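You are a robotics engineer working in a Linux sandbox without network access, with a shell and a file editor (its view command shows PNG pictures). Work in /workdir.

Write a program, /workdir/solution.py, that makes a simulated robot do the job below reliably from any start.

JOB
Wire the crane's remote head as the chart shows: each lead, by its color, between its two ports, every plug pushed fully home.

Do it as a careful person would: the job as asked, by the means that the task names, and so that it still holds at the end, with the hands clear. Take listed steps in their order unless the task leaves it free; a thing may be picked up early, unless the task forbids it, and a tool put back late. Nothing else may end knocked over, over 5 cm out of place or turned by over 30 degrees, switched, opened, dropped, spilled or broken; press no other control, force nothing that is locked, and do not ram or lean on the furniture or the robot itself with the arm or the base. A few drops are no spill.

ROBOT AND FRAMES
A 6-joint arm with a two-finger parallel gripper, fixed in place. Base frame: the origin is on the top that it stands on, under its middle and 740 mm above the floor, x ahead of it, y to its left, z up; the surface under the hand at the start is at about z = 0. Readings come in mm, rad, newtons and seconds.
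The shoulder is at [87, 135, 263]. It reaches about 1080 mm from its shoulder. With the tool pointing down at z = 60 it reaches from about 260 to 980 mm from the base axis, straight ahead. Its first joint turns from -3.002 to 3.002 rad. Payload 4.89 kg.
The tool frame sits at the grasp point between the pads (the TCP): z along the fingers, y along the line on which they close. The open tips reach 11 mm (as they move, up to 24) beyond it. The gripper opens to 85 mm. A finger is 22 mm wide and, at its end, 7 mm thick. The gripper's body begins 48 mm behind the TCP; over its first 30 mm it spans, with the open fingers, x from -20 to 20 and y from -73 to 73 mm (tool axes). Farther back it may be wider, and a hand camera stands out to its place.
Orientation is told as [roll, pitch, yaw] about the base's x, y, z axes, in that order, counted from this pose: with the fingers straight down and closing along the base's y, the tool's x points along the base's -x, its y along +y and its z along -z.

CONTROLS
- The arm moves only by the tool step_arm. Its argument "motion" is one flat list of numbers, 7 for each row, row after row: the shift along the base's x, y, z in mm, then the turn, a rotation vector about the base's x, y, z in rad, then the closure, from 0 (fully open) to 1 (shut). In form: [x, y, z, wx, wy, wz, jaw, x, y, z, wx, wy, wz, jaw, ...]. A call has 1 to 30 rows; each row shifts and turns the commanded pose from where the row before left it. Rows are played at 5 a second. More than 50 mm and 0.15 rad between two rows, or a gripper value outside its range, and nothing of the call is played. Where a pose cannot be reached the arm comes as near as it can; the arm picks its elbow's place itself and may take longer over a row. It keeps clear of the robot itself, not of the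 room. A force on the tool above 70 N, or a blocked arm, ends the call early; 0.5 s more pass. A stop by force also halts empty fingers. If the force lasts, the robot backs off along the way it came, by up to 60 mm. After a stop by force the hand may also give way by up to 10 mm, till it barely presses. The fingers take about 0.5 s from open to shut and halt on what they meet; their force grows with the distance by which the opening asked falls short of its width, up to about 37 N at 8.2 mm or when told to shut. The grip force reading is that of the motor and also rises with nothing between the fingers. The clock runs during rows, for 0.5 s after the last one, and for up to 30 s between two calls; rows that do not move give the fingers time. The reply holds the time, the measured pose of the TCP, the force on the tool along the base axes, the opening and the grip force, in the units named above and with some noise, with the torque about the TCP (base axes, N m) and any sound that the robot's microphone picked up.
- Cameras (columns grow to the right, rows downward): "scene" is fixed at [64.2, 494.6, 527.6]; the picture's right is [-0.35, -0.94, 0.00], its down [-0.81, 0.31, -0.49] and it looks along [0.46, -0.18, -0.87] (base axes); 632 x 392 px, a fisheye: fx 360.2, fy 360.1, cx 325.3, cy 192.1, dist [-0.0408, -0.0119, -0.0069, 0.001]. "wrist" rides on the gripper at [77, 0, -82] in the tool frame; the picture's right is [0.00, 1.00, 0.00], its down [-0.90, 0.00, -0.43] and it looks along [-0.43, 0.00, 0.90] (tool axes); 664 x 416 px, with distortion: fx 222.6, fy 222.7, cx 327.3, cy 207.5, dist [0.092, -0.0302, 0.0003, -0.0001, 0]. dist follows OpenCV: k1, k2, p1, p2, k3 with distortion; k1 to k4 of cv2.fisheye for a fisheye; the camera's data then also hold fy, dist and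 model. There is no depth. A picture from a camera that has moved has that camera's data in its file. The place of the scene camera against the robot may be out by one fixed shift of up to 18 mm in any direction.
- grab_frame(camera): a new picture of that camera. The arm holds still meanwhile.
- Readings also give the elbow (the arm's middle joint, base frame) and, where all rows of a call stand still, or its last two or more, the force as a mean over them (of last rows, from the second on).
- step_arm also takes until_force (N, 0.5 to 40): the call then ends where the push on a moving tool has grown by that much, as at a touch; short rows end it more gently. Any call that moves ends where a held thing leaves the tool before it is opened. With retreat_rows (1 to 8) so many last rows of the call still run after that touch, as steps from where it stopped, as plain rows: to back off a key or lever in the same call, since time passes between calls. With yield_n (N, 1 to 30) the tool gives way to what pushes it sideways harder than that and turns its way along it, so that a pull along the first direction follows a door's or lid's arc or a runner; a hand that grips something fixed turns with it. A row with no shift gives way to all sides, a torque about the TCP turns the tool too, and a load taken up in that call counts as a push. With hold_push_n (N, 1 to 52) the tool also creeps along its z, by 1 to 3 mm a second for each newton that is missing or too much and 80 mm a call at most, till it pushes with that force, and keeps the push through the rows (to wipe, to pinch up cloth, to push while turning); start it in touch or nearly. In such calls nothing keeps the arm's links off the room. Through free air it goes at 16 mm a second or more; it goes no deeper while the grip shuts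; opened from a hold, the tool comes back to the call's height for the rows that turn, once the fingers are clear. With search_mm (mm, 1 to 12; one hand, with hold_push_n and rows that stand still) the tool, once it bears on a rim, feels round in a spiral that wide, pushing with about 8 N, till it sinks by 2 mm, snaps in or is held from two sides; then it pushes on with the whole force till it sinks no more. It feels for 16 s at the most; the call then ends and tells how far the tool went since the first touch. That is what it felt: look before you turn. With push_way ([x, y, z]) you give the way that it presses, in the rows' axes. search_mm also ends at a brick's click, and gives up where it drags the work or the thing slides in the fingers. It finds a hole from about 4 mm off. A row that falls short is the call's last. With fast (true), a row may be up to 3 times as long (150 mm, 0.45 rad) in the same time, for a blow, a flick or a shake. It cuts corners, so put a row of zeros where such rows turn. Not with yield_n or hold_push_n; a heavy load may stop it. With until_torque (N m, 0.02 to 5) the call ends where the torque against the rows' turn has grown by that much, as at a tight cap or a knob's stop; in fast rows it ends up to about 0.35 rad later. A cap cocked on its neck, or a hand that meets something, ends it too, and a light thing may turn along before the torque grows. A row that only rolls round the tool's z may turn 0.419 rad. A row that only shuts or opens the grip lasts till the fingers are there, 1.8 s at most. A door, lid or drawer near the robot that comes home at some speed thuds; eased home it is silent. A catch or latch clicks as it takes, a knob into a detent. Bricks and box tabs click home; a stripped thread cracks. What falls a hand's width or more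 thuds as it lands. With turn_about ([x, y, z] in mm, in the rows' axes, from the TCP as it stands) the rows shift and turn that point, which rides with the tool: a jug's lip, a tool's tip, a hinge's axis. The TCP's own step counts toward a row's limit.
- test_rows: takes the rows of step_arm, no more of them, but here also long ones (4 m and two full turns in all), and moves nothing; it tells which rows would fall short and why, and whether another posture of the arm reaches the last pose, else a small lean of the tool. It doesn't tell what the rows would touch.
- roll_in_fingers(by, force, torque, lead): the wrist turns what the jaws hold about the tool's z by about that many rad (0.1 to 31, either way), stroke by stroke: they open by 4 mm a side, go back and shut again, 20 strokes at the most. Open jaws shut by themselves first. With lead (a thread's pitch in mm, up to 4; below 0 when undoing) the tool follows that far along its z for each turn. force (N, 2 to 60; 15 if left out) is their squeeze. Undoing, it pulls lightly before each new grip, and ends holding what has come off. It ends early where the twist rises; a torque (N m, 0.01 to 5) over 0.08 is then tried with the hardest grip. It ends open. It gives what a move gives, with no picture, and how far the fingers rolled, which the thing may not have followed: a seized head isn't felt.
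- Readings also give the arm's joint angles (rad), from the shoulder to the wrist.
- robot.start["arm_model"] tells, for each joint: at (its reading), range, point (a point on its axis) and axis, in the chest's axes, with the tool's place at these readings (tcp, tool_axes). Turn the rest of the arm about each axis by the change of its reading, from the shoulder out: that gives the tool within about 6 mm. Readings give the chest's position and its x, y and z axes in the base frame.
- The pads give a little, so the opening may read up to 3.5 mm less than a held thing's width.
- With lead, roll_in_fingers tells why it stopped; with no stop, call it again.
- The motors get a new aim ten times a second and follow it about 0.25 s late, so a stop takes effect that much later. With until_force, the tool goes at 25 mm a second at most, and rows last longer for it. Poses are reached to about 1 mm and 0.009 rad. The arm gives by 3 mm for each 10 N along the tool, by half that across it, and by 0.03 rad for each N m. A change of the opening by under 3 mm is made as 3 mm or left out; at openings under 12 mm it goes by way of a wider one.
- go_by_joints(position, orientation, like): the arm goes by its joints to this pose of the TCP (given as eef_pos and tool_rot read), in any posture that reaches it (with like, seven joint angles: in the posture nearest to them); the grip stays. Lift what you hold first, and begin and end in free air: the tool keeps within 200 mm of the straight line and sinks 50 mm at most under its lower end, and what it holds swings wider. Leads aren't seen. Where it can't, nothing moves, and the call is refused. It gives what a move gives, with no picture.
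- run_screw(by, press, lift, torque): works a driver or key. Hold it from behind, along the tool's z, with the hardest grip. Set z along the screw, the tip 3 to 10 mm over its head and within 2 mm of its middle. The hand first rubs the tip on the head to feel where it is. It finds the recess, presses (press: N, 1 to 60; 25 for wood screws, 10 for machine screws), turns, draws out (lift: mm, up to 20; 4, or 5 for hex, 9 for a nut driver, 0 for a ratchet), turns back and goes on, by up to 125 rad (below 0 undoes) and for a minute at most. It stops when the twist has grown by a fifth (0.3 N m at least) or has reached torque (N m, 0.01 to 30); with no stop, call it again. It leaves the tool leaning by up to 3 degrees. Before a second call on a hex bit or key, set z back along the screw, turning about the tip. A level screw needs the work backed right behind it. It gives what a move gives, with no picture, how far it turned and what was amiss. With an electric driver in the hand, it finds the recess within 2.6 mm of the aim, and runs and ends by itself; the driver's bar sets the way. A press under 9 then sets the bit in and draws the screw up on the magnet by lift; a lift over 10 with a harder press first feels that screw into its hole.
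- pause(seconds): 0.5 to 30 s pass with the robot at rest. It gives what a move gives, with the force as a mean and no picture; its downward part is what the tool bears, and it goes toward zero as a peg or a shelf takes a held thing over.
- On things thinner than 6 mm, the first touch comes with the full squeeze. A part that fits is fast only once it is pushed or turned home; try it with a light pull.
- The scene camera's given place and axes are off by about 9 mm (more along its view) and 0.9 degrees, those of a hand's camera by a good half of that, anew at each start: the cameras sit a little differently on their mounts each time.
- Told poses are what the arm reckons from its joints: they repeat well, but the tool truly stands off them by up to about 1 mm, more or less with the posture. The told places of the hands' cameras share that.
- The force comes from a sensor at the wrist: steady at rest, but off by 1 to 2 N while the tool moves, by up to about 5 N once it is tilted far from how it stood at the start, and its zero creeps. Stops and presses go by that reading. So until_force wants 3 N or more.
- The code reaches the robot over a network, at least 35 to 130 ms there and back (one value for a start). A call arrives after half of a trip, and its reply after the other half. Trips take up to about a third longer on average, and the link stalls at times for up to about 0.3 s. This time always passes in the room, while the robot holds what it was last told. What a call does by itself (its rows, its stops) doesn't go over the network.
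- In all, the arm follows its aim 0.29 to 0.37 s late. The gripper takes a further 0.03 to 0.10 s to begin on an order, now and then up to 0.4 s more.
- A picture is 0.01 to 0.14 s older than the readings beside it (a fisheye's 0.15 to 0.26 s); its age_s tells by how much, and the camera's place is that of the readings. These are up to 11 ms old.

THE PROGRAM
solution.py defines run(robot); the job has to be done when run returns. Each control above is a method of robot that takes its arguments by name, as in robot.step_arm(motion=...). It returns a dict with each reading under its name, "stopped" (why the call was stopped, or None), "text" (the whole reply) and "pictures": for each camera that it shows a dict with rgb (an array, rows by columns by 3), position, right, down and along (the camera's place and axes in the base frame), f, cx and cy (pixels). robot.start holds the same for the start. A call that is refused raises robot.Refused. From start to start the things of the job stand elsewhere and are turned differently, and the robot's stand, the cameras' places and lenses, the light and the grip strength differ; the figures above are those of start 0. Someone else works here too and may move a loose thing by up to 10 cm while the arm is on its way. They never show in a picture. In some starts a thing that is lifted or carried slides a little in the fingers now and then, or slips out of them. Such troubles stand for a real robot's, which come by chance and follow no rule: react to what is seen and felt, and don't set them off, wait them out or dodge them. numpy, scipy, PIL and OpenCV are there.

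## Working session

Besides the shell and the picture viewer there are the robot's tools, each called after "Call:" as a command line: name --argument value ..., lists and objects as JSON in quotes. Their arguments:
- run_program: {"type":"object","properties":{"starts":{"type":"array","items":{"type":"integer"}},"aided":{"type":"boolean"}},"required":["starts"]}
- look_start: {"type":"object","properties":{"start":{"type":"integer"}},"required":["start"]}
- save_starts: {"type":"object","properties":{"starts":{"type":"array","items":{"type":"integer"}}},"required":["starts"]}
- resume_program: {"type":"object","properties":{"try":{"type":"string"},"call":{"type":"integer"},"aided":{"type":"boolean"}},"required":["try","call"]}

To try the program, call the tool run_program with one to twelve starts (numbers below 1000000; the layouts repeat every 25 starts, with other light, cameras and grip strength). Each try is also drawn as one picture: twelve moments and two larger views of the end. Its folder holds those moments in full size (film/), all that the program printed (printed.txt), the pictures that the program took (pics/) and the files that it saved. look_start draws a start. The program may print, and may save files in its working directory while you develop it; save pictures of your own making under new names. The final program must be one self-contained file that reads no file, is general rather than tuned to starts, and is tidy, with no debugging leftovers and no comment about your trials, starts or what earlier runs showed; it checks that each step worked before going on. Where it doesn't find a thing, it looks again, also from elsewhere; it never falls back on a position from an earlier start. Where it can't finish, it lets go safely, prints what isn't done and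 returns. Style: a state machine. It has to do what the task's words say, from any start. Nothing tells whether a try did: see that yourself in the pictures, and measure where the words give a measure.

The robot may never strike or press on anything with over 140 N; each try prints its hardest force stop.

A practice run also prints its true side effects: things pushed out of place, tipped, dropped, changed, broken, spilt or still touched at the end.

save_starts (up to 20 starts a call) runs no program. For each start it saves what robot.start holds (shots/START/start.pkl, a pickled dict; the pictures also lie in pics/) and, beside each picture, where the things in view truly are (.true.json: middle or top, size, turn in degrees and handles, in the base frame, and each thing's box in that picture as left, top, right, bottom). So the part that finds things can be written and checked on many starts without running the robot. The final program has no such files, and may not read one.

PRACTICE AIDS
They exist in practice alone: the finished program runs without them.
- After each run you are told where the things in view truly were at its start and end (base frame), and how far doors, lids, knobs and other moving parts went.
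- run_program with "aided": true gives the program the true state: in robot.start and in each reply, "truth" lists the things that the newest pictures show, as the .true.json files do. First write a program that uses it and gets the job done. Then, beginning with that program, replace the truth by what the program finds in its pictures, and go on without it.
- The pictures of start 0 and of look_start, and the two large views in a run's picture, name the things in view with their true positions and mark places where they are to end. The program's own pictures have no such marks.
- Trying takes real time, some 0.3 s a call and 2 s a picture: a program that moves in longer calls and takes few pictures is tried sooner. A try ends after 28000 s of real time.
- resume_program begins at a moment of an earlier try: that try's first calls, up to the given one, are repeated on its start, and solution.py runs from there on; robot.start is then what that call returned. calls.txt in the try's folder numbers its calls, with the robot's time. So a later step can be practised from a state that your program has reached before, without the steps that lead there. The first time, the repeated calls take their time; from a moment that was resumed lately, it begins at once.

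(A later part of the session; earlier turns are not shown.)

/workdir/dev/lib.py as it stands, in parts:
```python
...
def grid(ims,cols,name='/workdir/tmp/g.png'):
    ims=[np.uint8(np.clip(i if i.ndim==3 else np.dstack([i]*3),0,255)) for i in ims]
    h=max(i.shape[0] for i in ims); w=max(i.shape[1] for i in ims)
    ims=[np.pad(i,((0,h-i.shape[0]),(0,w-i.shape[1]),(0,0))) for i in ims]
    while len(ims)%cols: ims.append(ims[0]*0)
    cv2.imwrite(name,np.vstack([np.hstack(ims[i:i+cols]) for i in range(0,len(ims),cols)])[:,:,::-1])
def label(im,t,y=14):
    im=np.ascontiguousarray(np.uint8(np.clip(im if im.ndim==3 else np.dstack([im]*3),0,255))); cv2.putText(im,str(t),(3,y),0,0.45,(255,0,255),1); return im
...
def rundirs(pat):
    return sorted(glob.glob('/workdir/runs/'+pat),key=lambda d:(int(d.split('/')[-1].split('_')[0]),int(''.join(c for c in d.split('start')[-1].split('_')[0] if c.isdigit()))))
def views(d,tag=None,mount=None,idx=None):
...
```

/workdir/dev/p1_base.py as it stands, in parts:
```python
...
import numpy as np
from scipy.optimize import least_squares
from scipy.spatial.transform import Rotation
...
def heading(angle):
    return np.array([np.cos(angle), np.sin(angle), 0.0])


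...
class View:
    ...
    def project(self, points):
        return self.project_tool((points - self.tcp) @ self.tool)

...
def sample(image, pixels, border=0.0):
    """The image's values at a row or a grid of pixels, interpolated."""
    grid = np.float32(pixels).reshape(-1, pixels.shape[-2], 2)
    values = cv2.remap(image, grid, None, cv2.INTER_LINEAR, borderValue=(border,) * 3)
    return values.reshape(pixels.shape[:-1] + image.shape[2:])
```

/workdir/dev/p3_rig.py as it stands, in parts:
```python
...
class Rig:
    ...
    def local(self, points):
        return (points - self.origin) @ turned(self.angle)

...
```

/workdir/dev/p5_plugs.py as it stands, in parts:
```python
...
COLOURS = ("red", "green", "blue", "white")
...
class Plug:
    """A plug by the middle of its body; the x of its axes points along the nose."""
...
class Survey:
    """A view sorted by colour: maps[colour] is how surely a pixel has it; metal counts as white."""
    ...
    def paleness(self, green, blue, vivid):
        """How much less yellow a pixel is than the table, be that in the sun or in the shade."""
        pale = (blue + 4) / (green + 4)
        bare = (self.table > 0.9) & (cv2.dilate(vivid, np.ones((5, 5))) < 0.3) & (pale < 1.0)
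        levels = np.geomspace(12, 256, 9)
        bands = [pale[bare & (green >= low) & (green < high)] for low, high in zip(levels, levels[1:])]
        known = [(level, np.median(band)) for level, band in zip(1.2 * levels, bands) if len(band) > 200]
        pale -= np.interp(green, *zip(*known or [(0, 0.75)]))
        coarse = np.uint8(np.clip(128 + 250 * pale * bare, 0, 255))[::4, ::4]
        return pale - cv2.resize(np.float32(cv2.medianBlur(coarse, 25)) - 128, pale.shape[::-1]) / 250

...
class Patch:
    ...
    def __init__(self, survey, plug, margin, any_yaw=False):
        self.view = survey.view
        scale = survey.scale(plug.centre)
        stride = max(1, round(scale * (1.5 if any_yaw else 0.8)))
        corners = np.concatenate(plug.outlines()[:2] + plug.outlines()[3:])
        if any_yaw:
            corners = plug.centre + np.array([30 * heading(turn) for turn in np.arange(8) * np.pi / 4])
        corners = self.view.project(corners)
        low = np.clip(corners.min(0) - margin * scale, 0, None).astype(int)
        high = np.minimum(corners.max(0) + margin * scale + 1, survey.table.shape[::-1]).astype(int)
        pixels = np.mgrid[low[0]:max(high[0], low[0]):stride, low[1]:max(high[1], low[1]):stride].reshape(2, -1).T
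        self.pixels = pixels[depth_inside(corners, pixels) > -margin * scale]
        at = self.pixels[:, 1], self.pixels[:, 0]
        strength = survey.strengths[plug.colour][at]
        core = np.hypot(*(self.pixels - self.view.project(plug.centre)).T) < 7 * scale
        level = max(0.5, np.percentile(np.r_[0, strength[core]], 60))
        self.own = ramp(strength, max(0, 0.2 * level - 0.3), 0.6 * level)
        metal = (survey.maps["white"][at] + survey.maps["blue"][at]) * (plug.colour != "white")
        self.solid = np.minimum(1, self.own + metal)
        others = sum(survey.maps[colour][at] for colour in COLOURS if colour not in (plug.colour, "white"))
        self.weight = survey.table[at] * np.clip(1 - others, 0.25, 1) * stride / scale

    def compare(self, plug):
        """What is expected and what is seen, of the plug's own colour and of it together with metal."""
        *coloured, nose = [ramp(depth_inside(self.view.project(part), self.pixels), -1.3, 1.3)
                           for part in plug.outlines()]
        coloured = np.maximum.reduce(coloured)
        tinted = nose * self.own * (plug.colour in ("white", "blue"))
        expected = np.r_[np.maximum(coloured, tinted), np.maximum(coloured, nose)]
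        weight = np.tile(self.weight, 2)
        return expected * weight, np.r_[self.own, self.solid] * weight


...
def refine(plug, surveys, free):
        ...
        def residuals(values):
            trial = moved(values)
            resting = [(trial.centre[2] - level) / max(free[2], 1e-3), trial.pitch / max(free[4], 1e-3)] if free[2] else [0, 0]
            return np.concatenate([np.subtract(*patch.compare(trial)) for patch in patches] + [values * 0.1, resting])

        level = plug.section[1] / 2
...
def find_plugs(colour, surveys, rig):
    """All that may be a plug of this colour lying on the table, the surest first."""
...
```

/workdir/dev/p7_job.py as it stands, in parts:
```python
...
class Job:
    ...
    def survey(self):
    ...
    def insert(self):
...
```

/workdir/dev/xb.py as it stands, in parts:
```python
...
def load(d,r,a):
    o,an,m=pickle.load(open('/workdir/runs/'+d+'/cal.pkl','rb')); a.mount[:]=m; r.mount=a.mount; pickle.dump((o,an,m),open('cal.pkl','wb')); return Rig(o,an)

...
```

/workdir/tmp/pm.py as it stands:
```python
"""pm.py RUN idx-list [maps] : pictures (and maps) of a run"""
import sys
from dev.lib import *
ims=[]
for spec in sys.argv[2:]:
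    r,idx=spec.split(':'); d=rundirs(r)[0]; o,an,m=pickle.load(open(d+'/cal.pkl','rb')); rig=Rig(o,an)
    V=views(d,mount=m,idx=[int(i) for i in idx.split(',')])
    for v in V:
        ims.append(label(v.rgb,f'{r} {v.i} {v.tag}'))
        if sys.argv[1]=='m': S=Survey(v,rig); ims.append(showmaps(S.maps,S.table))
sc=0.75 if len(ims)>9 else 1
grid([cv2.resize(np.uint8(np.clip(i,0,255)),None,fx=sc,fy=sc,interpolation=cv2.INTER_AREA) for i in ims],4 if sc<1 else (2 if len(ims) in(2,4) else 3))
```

View /workdir/tmp/g.png

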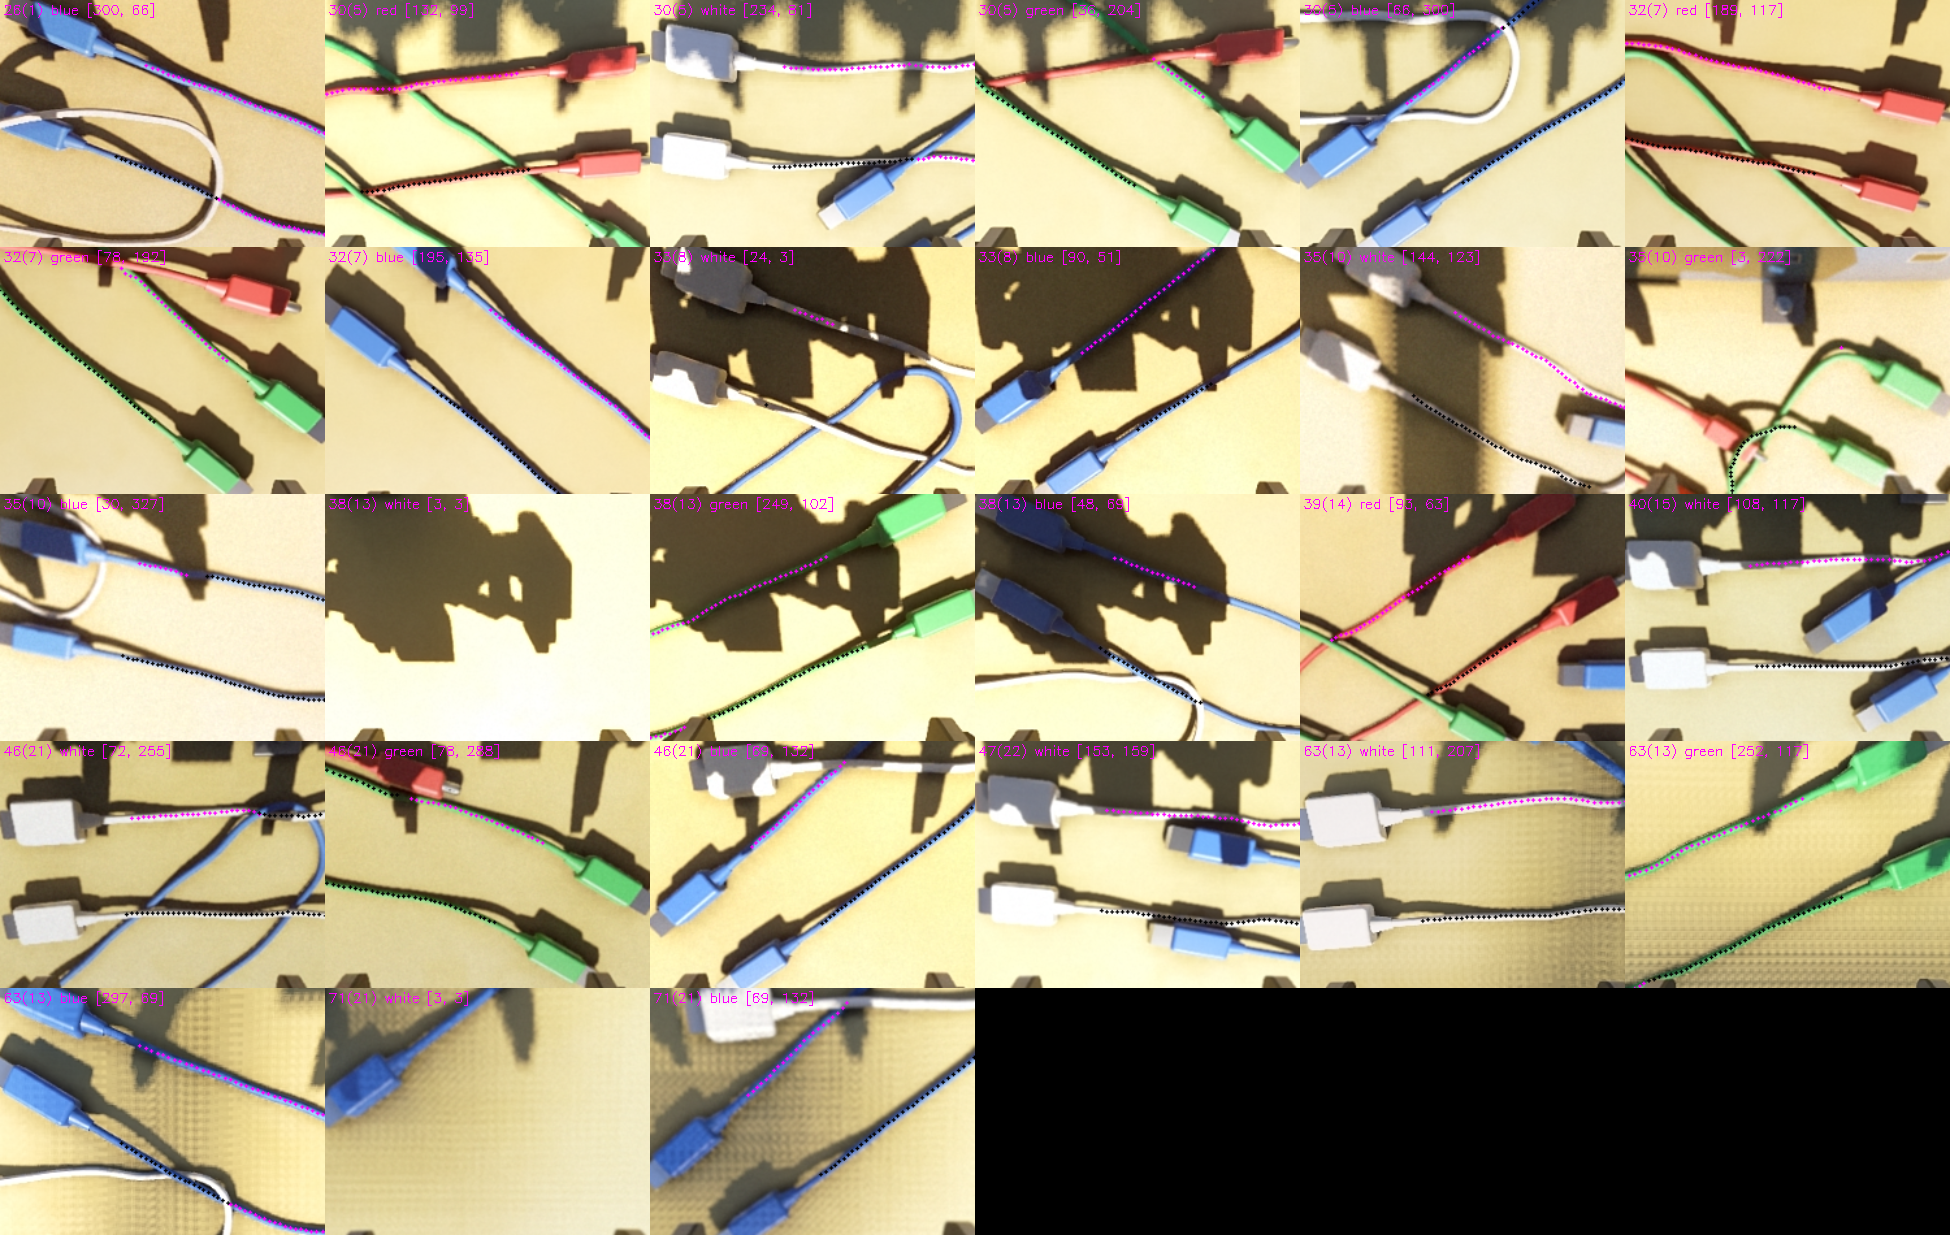

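```bash
cd /workdir && cat > tmp/sv.py <<'E'
import sys,time; sys.path.insert(0,'/workdir')
from dev.lib import *
for d in rundirs(sys.argv[1]):
    o,an,m=pickle.load(open(d+'/cal.pkl','rb')); rig=Rig(o,an); n=int(d.split('start')[-1])
    V=views(d,mount=m,tag='SURVEY')[:3]; S=[Survey(v,rig) for v in V]
    print(n,'sat%.2f'%np.mean([((v.rgb[...,2]>235)*s.table).sum()/s.table.sum() for v,s in zip(V,S)]),[v.i for v in V][0],' '.join(c[0]+':'+','.join('%.2f'%p.match+('(%.0f,%.0f)'%tuple(rig.local(p.centre)[:2]) if c=='white' else '') for p in find_plugs(c,S,rig)[:4]) for c in COLOURS))
E
python tmp/sv.py '032_*'; python tmp/pm.py m 032_start38:16,17 032_start71:16
```

```text
26 sat0.00 16 r:0.86,0.85 g:0.76,0.75 b:0.82,0.67 w:0.91(-122,169),0.91(-112,220),0.87(-15,302),0.58(-179,171)
30 sat0.02 16 r:0.85,0.84 g:0.88,0.84 b:0.80,0.79 w:0.86(-190,81),0.84(-183,133),0.79(-14,381),0.78(-375,384)
32 sat0.01 16 r:0.82,0.81 g:0.82,0.82 b:0.79,0.79 w:0.88(-139,119),0.86(-126,68),0.76(-210,381),0.55(-190,165)
33 sat0.03 16 r:0.83,0.80 g:0.84,0.80 b:0.76,0.71 w:0.92(-220,67),0.89(-203,116),0.83(177,352),0.77(63,379)
35 sat0.19 16 r:0.82,0.74 g:0.84,0.83,0.29 b:0.79,0.77 w:0.87(-124,130),0.86(-149,84),0.61(-160,90),0.61(-259,211)
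38 sat0.12 16 r:0.83,0.83 g:0.79,0.72 b:0.83,0.83 w:0.81(-137,185),0.80(-203,388),0.78(-128,238),0.77(-11,367)
39 sat0.01 16 r:0.86,0.85 g:0.82,0.76 b:0.85,0.83 w:0.91(-281,50),0.90(-260,98),0.77(-216,346),0.52(-72,172)
40 sat0.07 16 r:0.86,0.85 g:0.87,0.81 b:0.82,0.79 w:0.86(-90,104),0.85(-87,51),0.78(-35,401),0.72(-20,390)
46 sat0.01 16 r:0.85,0.82 g:0.88,0.87 b:0.80,0.79 w:0.89(-267,108),0.88(-273,54),0.47(-229,174),0.46(-259,217)
47 sat0.06 16 r:0.85,0.83 g:0.85,0.84 b:0.81,0.77 w:0.85(-123,153),0.84(-127,102),0.80(-19,389),0.78(-203,384)
63 sat0.01 16 r:0.84,0.82 g:0.86,0.79 b:0.85,0.84 w:0.89(-137,185),0.88(-131,238),0.50(-212,123),0.49(-218,87)
71 sat0.03 16 r:0.89,0.86 g:0.88,0.88 b:0.83,0.82,0.40,0.38 w:0.83(-272,55),0.80(-387,367),0.80(-267,108),0.79(121,369)
```

View /workdir/tmp/g.png

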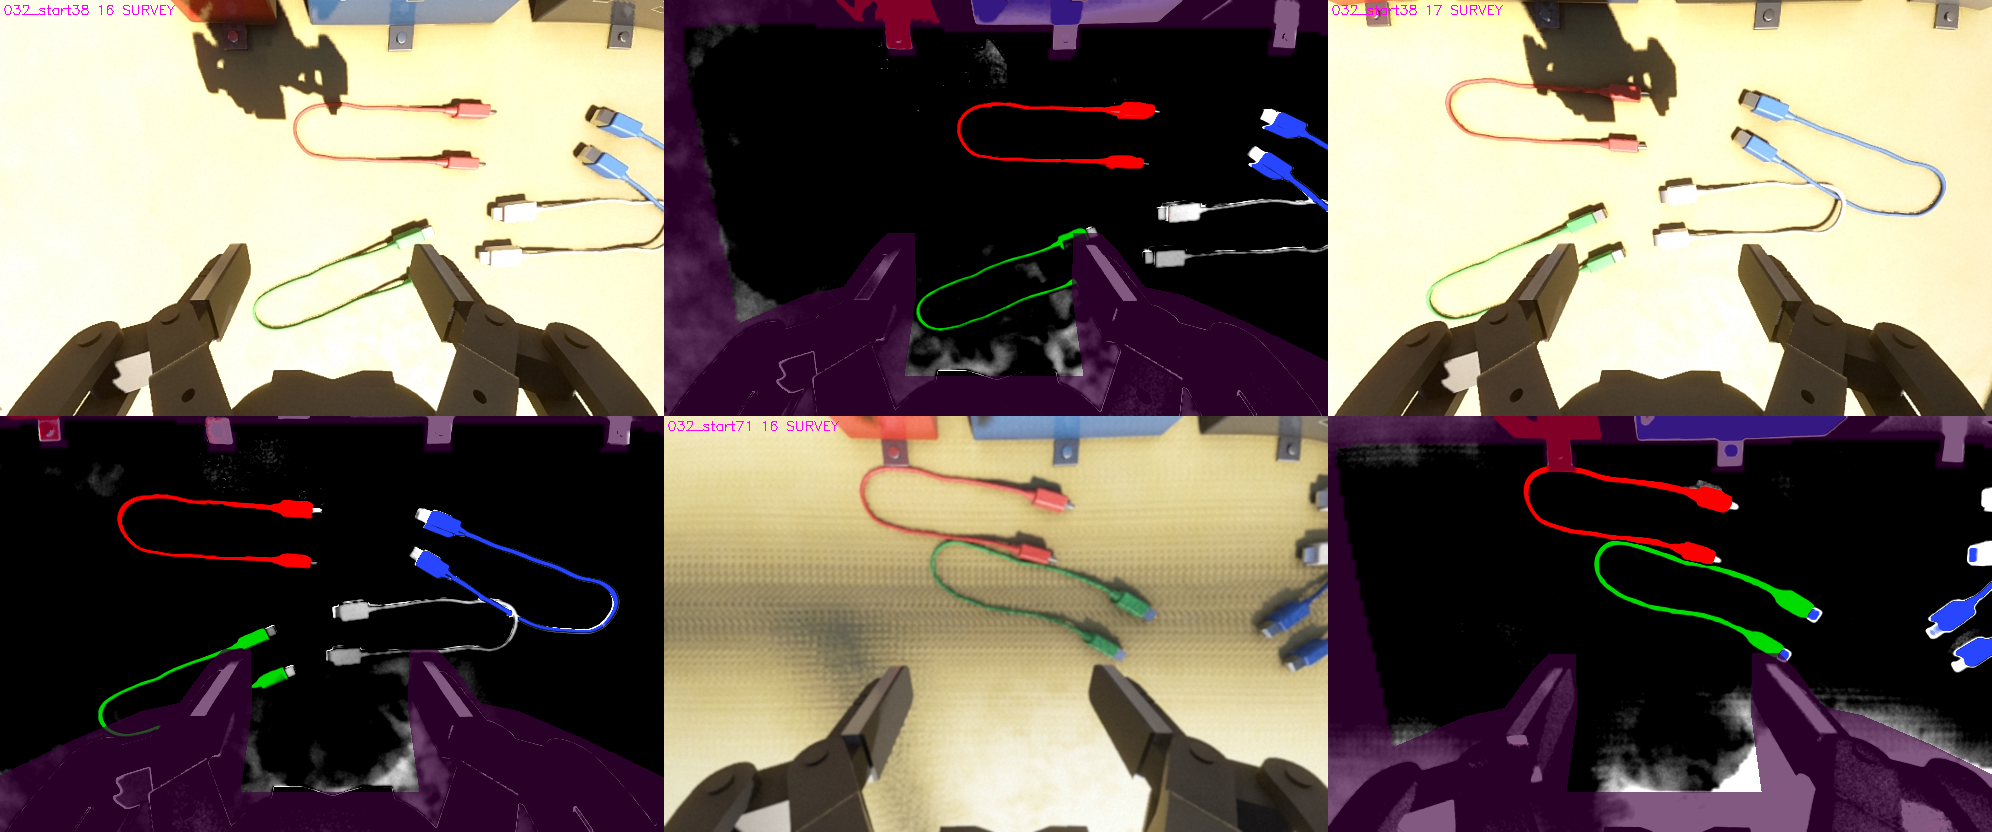

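```bash
cd /workdir && python - <<'E'
def sub(f,a,b,n=1):
    s=open(f).read(); assert s.count(a)>=1,(f,a); open(f,'w').write(s.replace(a,b,n))
sub('dev/p1_base.py','from scipy.optimize','from scipy.ndimage import distance_transform_edt\nfrom scipy.optimize')
sub('dev/p5_plugs.py','''        coarse = np.uint8(np.clip(128 + 250 * pale * bare, 0, 255))[::4, ::4]
''','''        nearest = distance_transform_edt(~bare[::4, ::4], return_distances=False, return_indices=True)
        coarse = np.uint8(np.clip(128 + 250 * pale[::4, ::4], 0, 255))[tuple(nearest)]
''')
sub('dev/p5_plugs.py',' < 0.3) & (pale < 1.0)\n',' < 0.3)\n')
sub('dev/p5_plugs.py','pale[bare & (green >= low)','pale[bare & (pale < 1.0) & (green >= low)')
E
python tmp/sv.py '032_*' | sed 's/r:.* w:/w:/'; python tmp/pm.py m 032_start38:16,17 032_start71:16,17 032_start35:17 032_start26:17
```

```text
26 sat0.00 16 w:0.91(-122,169),0.91(-112,220),0.57(-179,171),0.43(-21,210)
30 sat0.02 16 w:0.86(-190,81),0.85(-183,133),0.57(-272,140)
32 sat0.01 16 w:0.88(-139,119),0.86(-126,68),0.62(22,85),0.54(-190,165)
33 sat0.03 16 w:0.92(-220,67),0.89(-203,116),0.37(-116,111),0.35(-143,68)
35 sat0.19 16 w:0.87(-124,130),0.86(-149,84),0.61(-160,90),0.58(-259,212)
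38 sat0.12 16 w:0.81(-137,185),0.78(-127,238),0.38(-218,93),0.36(-26,216)
39 sat0.01 16 w:0.90(-260,98),0.90(-281,50),0.52(-72,172),0.28(-17,208)
40 sat0.07 16 w:0.86(-90,104),0.84(-87,51),0.54(-211,107),0.44(16,173)
46 sat0.01 16 w:0.88(-267,108),0.87(-273,54),0.46(-229,174),0.44(-259,216)
47 sat0.06 16 w:0.85(-123,153),0.84(-127,102),0.63(-210,167),0.59(-217,115)
63 sat0.01 16 w:0.90(-131,238),0.89(-137,185),0.55(-214,125),0.51(-219,87)
71 sat0.03 16 w:0.83(-272,55),0.80(-267,108),0.35(13,51),0.35(-257,218)
```

View /workdir/tmp/g.png

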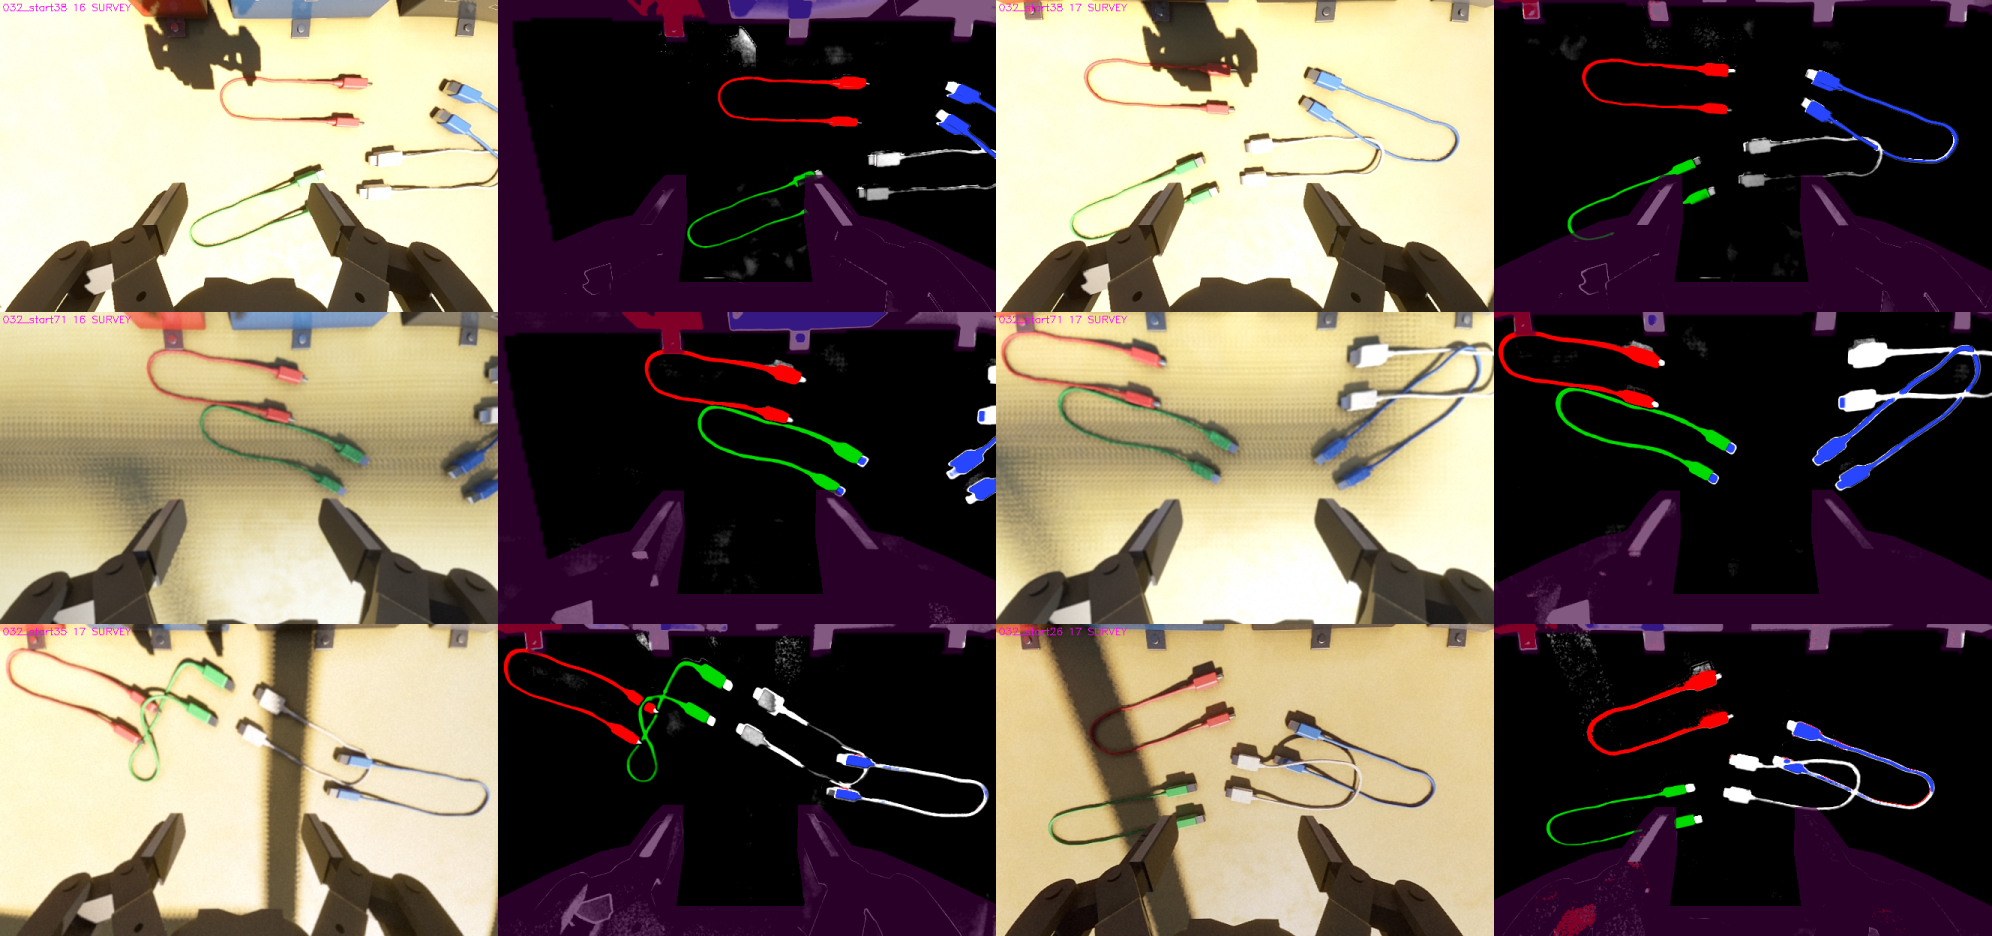

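```bash
cd /workdir && python - <<'E'
def sub(f,a,b,n=1):
    s=open(f).read(); assert s.count(a)>=1,(f,a); open(f,'w').write(s.replace(a,b,n))
P='dev/p5_plugs.py'
sub(P,'''        self.weight = survey.table[at] * np.clip(1 - others, 0.25, 1) * stride / scale
''','''        self.weight = np.tile(survey.table[at] * stride / scale, 2)
        self.unhidden = np.tile(np.clip(1 - others, 0.25, 1), 2)
''')
sub(P,'''        weight = np.tile(self.weight, 2)
        return expected * weight, np.r_[self.own, self.solid] * weight
''','''        return expected * self.weight, np.r_[self.own, self.solid] * self.weight
''')
sub(P,'''            return np.concatenate([np.subtract(*patch.compare(trial)) for patch in patches] + [values * 0.1, resting])
''','''            return np.concatenate([np.subtract(*patch.compare(trial)) * patch.unhidden for patch in patches]
                                  + [values * 0.1, resting])
''')
open(P,'a').write('''

def starts_on_top(plug, survey):
    """Whether a cable, followed from its plug, passes over another lead before it passes under one."""
    own = survey.maps[plug.colour]
    others = np.maximum.reduce([survey.maps[colour] for colour in COLOURS if colour != plug.colour])
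    turns = np.array([kink + bend * np.arange(12)
                      for kink, bend in product(np.linspace(-0.3, 0.3, 13), np.linspace(-0.08, 0.08, 5))])
    point, yaw = np.r_[plug.centre[:2], 5] - 28 * heading(plug.yaw), plug.yaw + np.pi
    flanks, lost = [], 0
    for _ in range(110):
        ways = np.stack([np.cos(yaw + turns), np.sin(yaw + turns), 0 * turns], -1)
        arcs, across = point + 1.5 * np.cumsum(ways, 1), np.cross(UP, ways)
        fits = sum(sample(own, survey.view.project(arcs + side * across)) for side in (-1.5, 0, 1.5)).sum(1)
        best = np.argmax(fits - 2 * np.abs(turns).mean(1))
        point, yaw = arcs[best, 1], yaw + turns[best, 1]
        pixels = survey.view.project(point + np.outer([-7, 7, -1, 0, 1], across[best, 1]))
        other = sample(others, pixels) > 0.5
        lost = lost + 1 if sample(own, pixels[2:]).max() < 0.3 else 0
        if lost > 6 or other[2:].all():
            return False
        if len(flanks) > 1 and np.any(flanks[-11:-1], 0).all():
            return True
        flanks.append(other[:2])
    return False
''')
E
python tmp/sv.py '032_*' | cut -d' ' -f1,4-
cat > tmp/fl2.py <<'E'
import sys,time; sys.path.insert(0,'/workdir')
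from dev.lib import *
for d in rundirs(sys.argv[1]):
    o,an,m=pickle.load(open(d+'/cal.pkl','rb')); rig=Rig(o,an); n=int(d.split('start')[-1]); print('%d(%d)'%(n,n%25),end=' ')
    for c,i,P in pickle.load(open(d+'/leads.pkl','rb')):
        v=views(d,mount=m,idx=[i])[0]; s=Survey(v,rig); print(c[0],''.join('T' if starts_on_top(Plug(c,cen,yaw),s) else '-' for cen,yaw in P),end='  ')
    print()
E
python tmp/fl2.py '032_*'
```

```text
26 r:0.86,0.85 g:0.76,0.75 b:0.81,0.66 w:0.91(-122,169),0.91(-112,220),0.52(-177,169),0.26(-199,121)
30 r:0.85,0.84 g:0.88,0.84 b:0.80,0.79 w:0.86(-190,81),0.85(-183,133),0.46(-272,140)
32 r:0.82,0.81 g:0.82,0.82 b:0.79,0.78 w:0.88(-139,119),0.86(-126,68),0.53(22,85),0.43(-190,165)
33 r:0.83,0.80 g:0.84,0.81 b:0.75,0.68 w:0.92(-220,67),0.89(-203,116),0.19(-150,74),0.16(-126,116)
35 r:0.82,0.71 g:0.84,0.83,0.28 b:0.78,0.76 w:0.87(-124,130),0.87(-149,84),0.62(-160,90),0.50(-261,210)
38 r:0.84,0.83 g:0.79,0.72 b:0.83,0.82 w:0.81(-137,185),0.78(-127,238),0.20(-212,129),0.19(-218,93)
39 r:0.86,0.86 g:0.82,0.76 b:0.84,0.82 w:0.90(-260,98),0.90(-281,50),0.31(-72,172),0.21(-22,215)
40 r:0.86,0.86 g:0.87,0.81 b:0.82,0.78 w:0.86(-90,104),0.84(-87,51),0.42(-207,108),0.34(-200,122)
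46 r:0.84,0.82 g:0.88,0.87 b:0.79,0.78 w:0.88(-267,108),0.87(-273,54),0.35(-259,216),0.30(-229,174)
47 r:0.85,0.83 g:0.85,0.84 b:0.80,0.77 w:0.85(-123,153),0.84(-127,102),0.53(-208,164),0.52(-217,114)
63 r:0.84,0.82 g:0.86,0.78 b:0.84,0.83 w:0.90(-131,238),0.89(-137,185),0.42(-214,124),0.37(-219,87)
71 r:0.89,0.86 g:0.88,0.88 b:0.83,0.82,0.22,0.18 w:0.83(-272,55),0.77(-267,108),0.25(-257,218),0.22(10,51)
26(1) r --  w TT  g --  b --  
30(5) r TT  w T-  g -T  b -T  
32(7) r -T  w --  g -T  b --  
33(8) r --  w -T  g TT  b --  
35(10) r --  w --  g TT  b --  
38(13) r --  w --  g --  b --  
39(14) r --  w --  g T-  b --  
40(15) r --  w --  g --  b TT  
46(21) r --  w -T  g --  b --  
47(22) r --  w --  g --  b T-  
63(13) r --  w -T  g --  b -T  
71(21) r --  w --  g --  b --  
```

```bash
cd /workdir && grep -A1 -B6 "PIC 23 " runs/031_start19/moves.txt | cut -c1-170; grep "CARRY" runs/031_start22/moves.txt | grep -B2 -A1 "left the" | cut -c1-230; grep -B4 "PIC 10[3-6] CARRY" runs/031_start22/moves.txt | cut -c1-170; python - <<'E'
import sys; sys.path.insert(0,'/workdir')
from dev.lib import *
ims=[]
for r,k in (('031_start19',(0,1,3,5,6)),('031_start22',(2,4,5,6,7))):
    d=rundirs(r)[0]; V=views(d,tag='CARRY')
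    for i in k: ims.append(label(cv2.resize(V[i].rgb[150:390,230:430],None,fx=1.6,fy=1.6),'%s %d'%(r,V[i].i)))
grid(ims,5)
E
```

```text
52 GRASP t 83.4 2 {} [291.3, -720.7, 41.8] [-0.122, 0.005, -1.805] F [0.2, 0.3, 0.8] w 27.9 0.2 q7 0.405  []
53 GRASP t 85.3 6 {'until_force': 6} [290.7, -721.4, 28.1] [-0.117, -0.002, -1.813] F [0.3, 0.5, 0.7] w 27.9 0.0 q7 0.412  []
54 GRASP t 86.7 2 {} [290.7, -721.2, 28.0] [-0.117, -0.002, -1.813] F [0.2, 0.2, 0.3] w 12.9 34.6 q7 0.412  ['mean force: [0.29, 0.24, 0.64]']
55 CARRY t 88.7 6 {} [290.8, -720.9, 89.2] [-0.122, 0.004, -1.813] F [0.2, 0.2, -0.4] w 12.9 34.9 q7 0.412  []
56 CARRY t 95.2 16 {'until_force': 6.0} [318.7, -855.3, 89.2] [0.0, -0.007, -0.002] F [-0.2, 0.6, 0.2] w 12.3 35.2 q7 -1.428  []
57 CARRY t 98.1 4 {'until_force': 6.0} [273.7, -855.8, 75.3] [-0.003, 0.0, -0.002] F [0.3, -0.1, 0.3] w 12.3 34.8 q7 -1.477  []
58 PIC 23 CARRY
59 INSERT t 99.6 3 {} [263.3, -855.4, 61.2] [-0.003, 0.0, -0.002] F [0.4, -0.2, 0.4] w 12.3 34.8 q7 -1.489  []
95 CARRY t 158.8 4 {'until_force': 6.0} [274.3, -750.0, 72.6] [0.0, 0.0, 3.138] F [0.5, 0.6, -0.3] w 13.2 23.0 q7 1.679  []
96 PIC 32 CARRY
131 CARRY t 208.1 6 {} [331.6, -559.5, 86.8] [-0.005, 0.005, -1.656] F [-0.2, 0.5, -0.8] w 0.0 18.5 q7 0.323 stopped in row 6: the held thing left the tool; the commanded pose is now the measured one []
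153 CARRY t 243.1 6 {} [333.4, -561.8, 86.0] [0.002, -0.001, 1.48] F [-0.2, 1.4, -0.6] w 21.1 23.3 q7 -2.813  []
369 GRASP t 569.4 2 {} [355.1, -459.1, 25.3] [0.002, 0.002, -1.847] F [-0.2, 1.5, -0.6] w 15.2 22.7 q7 0.599  ['mean force: [-0.06, 1.33, -0.77]']
370 CARRY t 571.3 6 {} [355.0, -458.6, 86.1] [-0.005, 0.003, -1.846] F [-0.2, 0.8, -0.9] w 15.2 22.8 q7 0.6  []
371 CARRY t 574.3 11 {'until_force': 6.0} [320.2, -475.3, 86.2] [-0.002, 0.003, -3.136] F [0.4, 0.9, -1.4] w 15.2 22.8 q7 1.815  []
372 CARRY t 577.1 4 {'until_force': 6.0} [276.7, -475.2, 72.5] [-0.002, 0.003, -3.135] F [0.6, 0.5, -1.1] w 15.2 22.7 q7 1.731  []
373 PIC 106 CARRY
```

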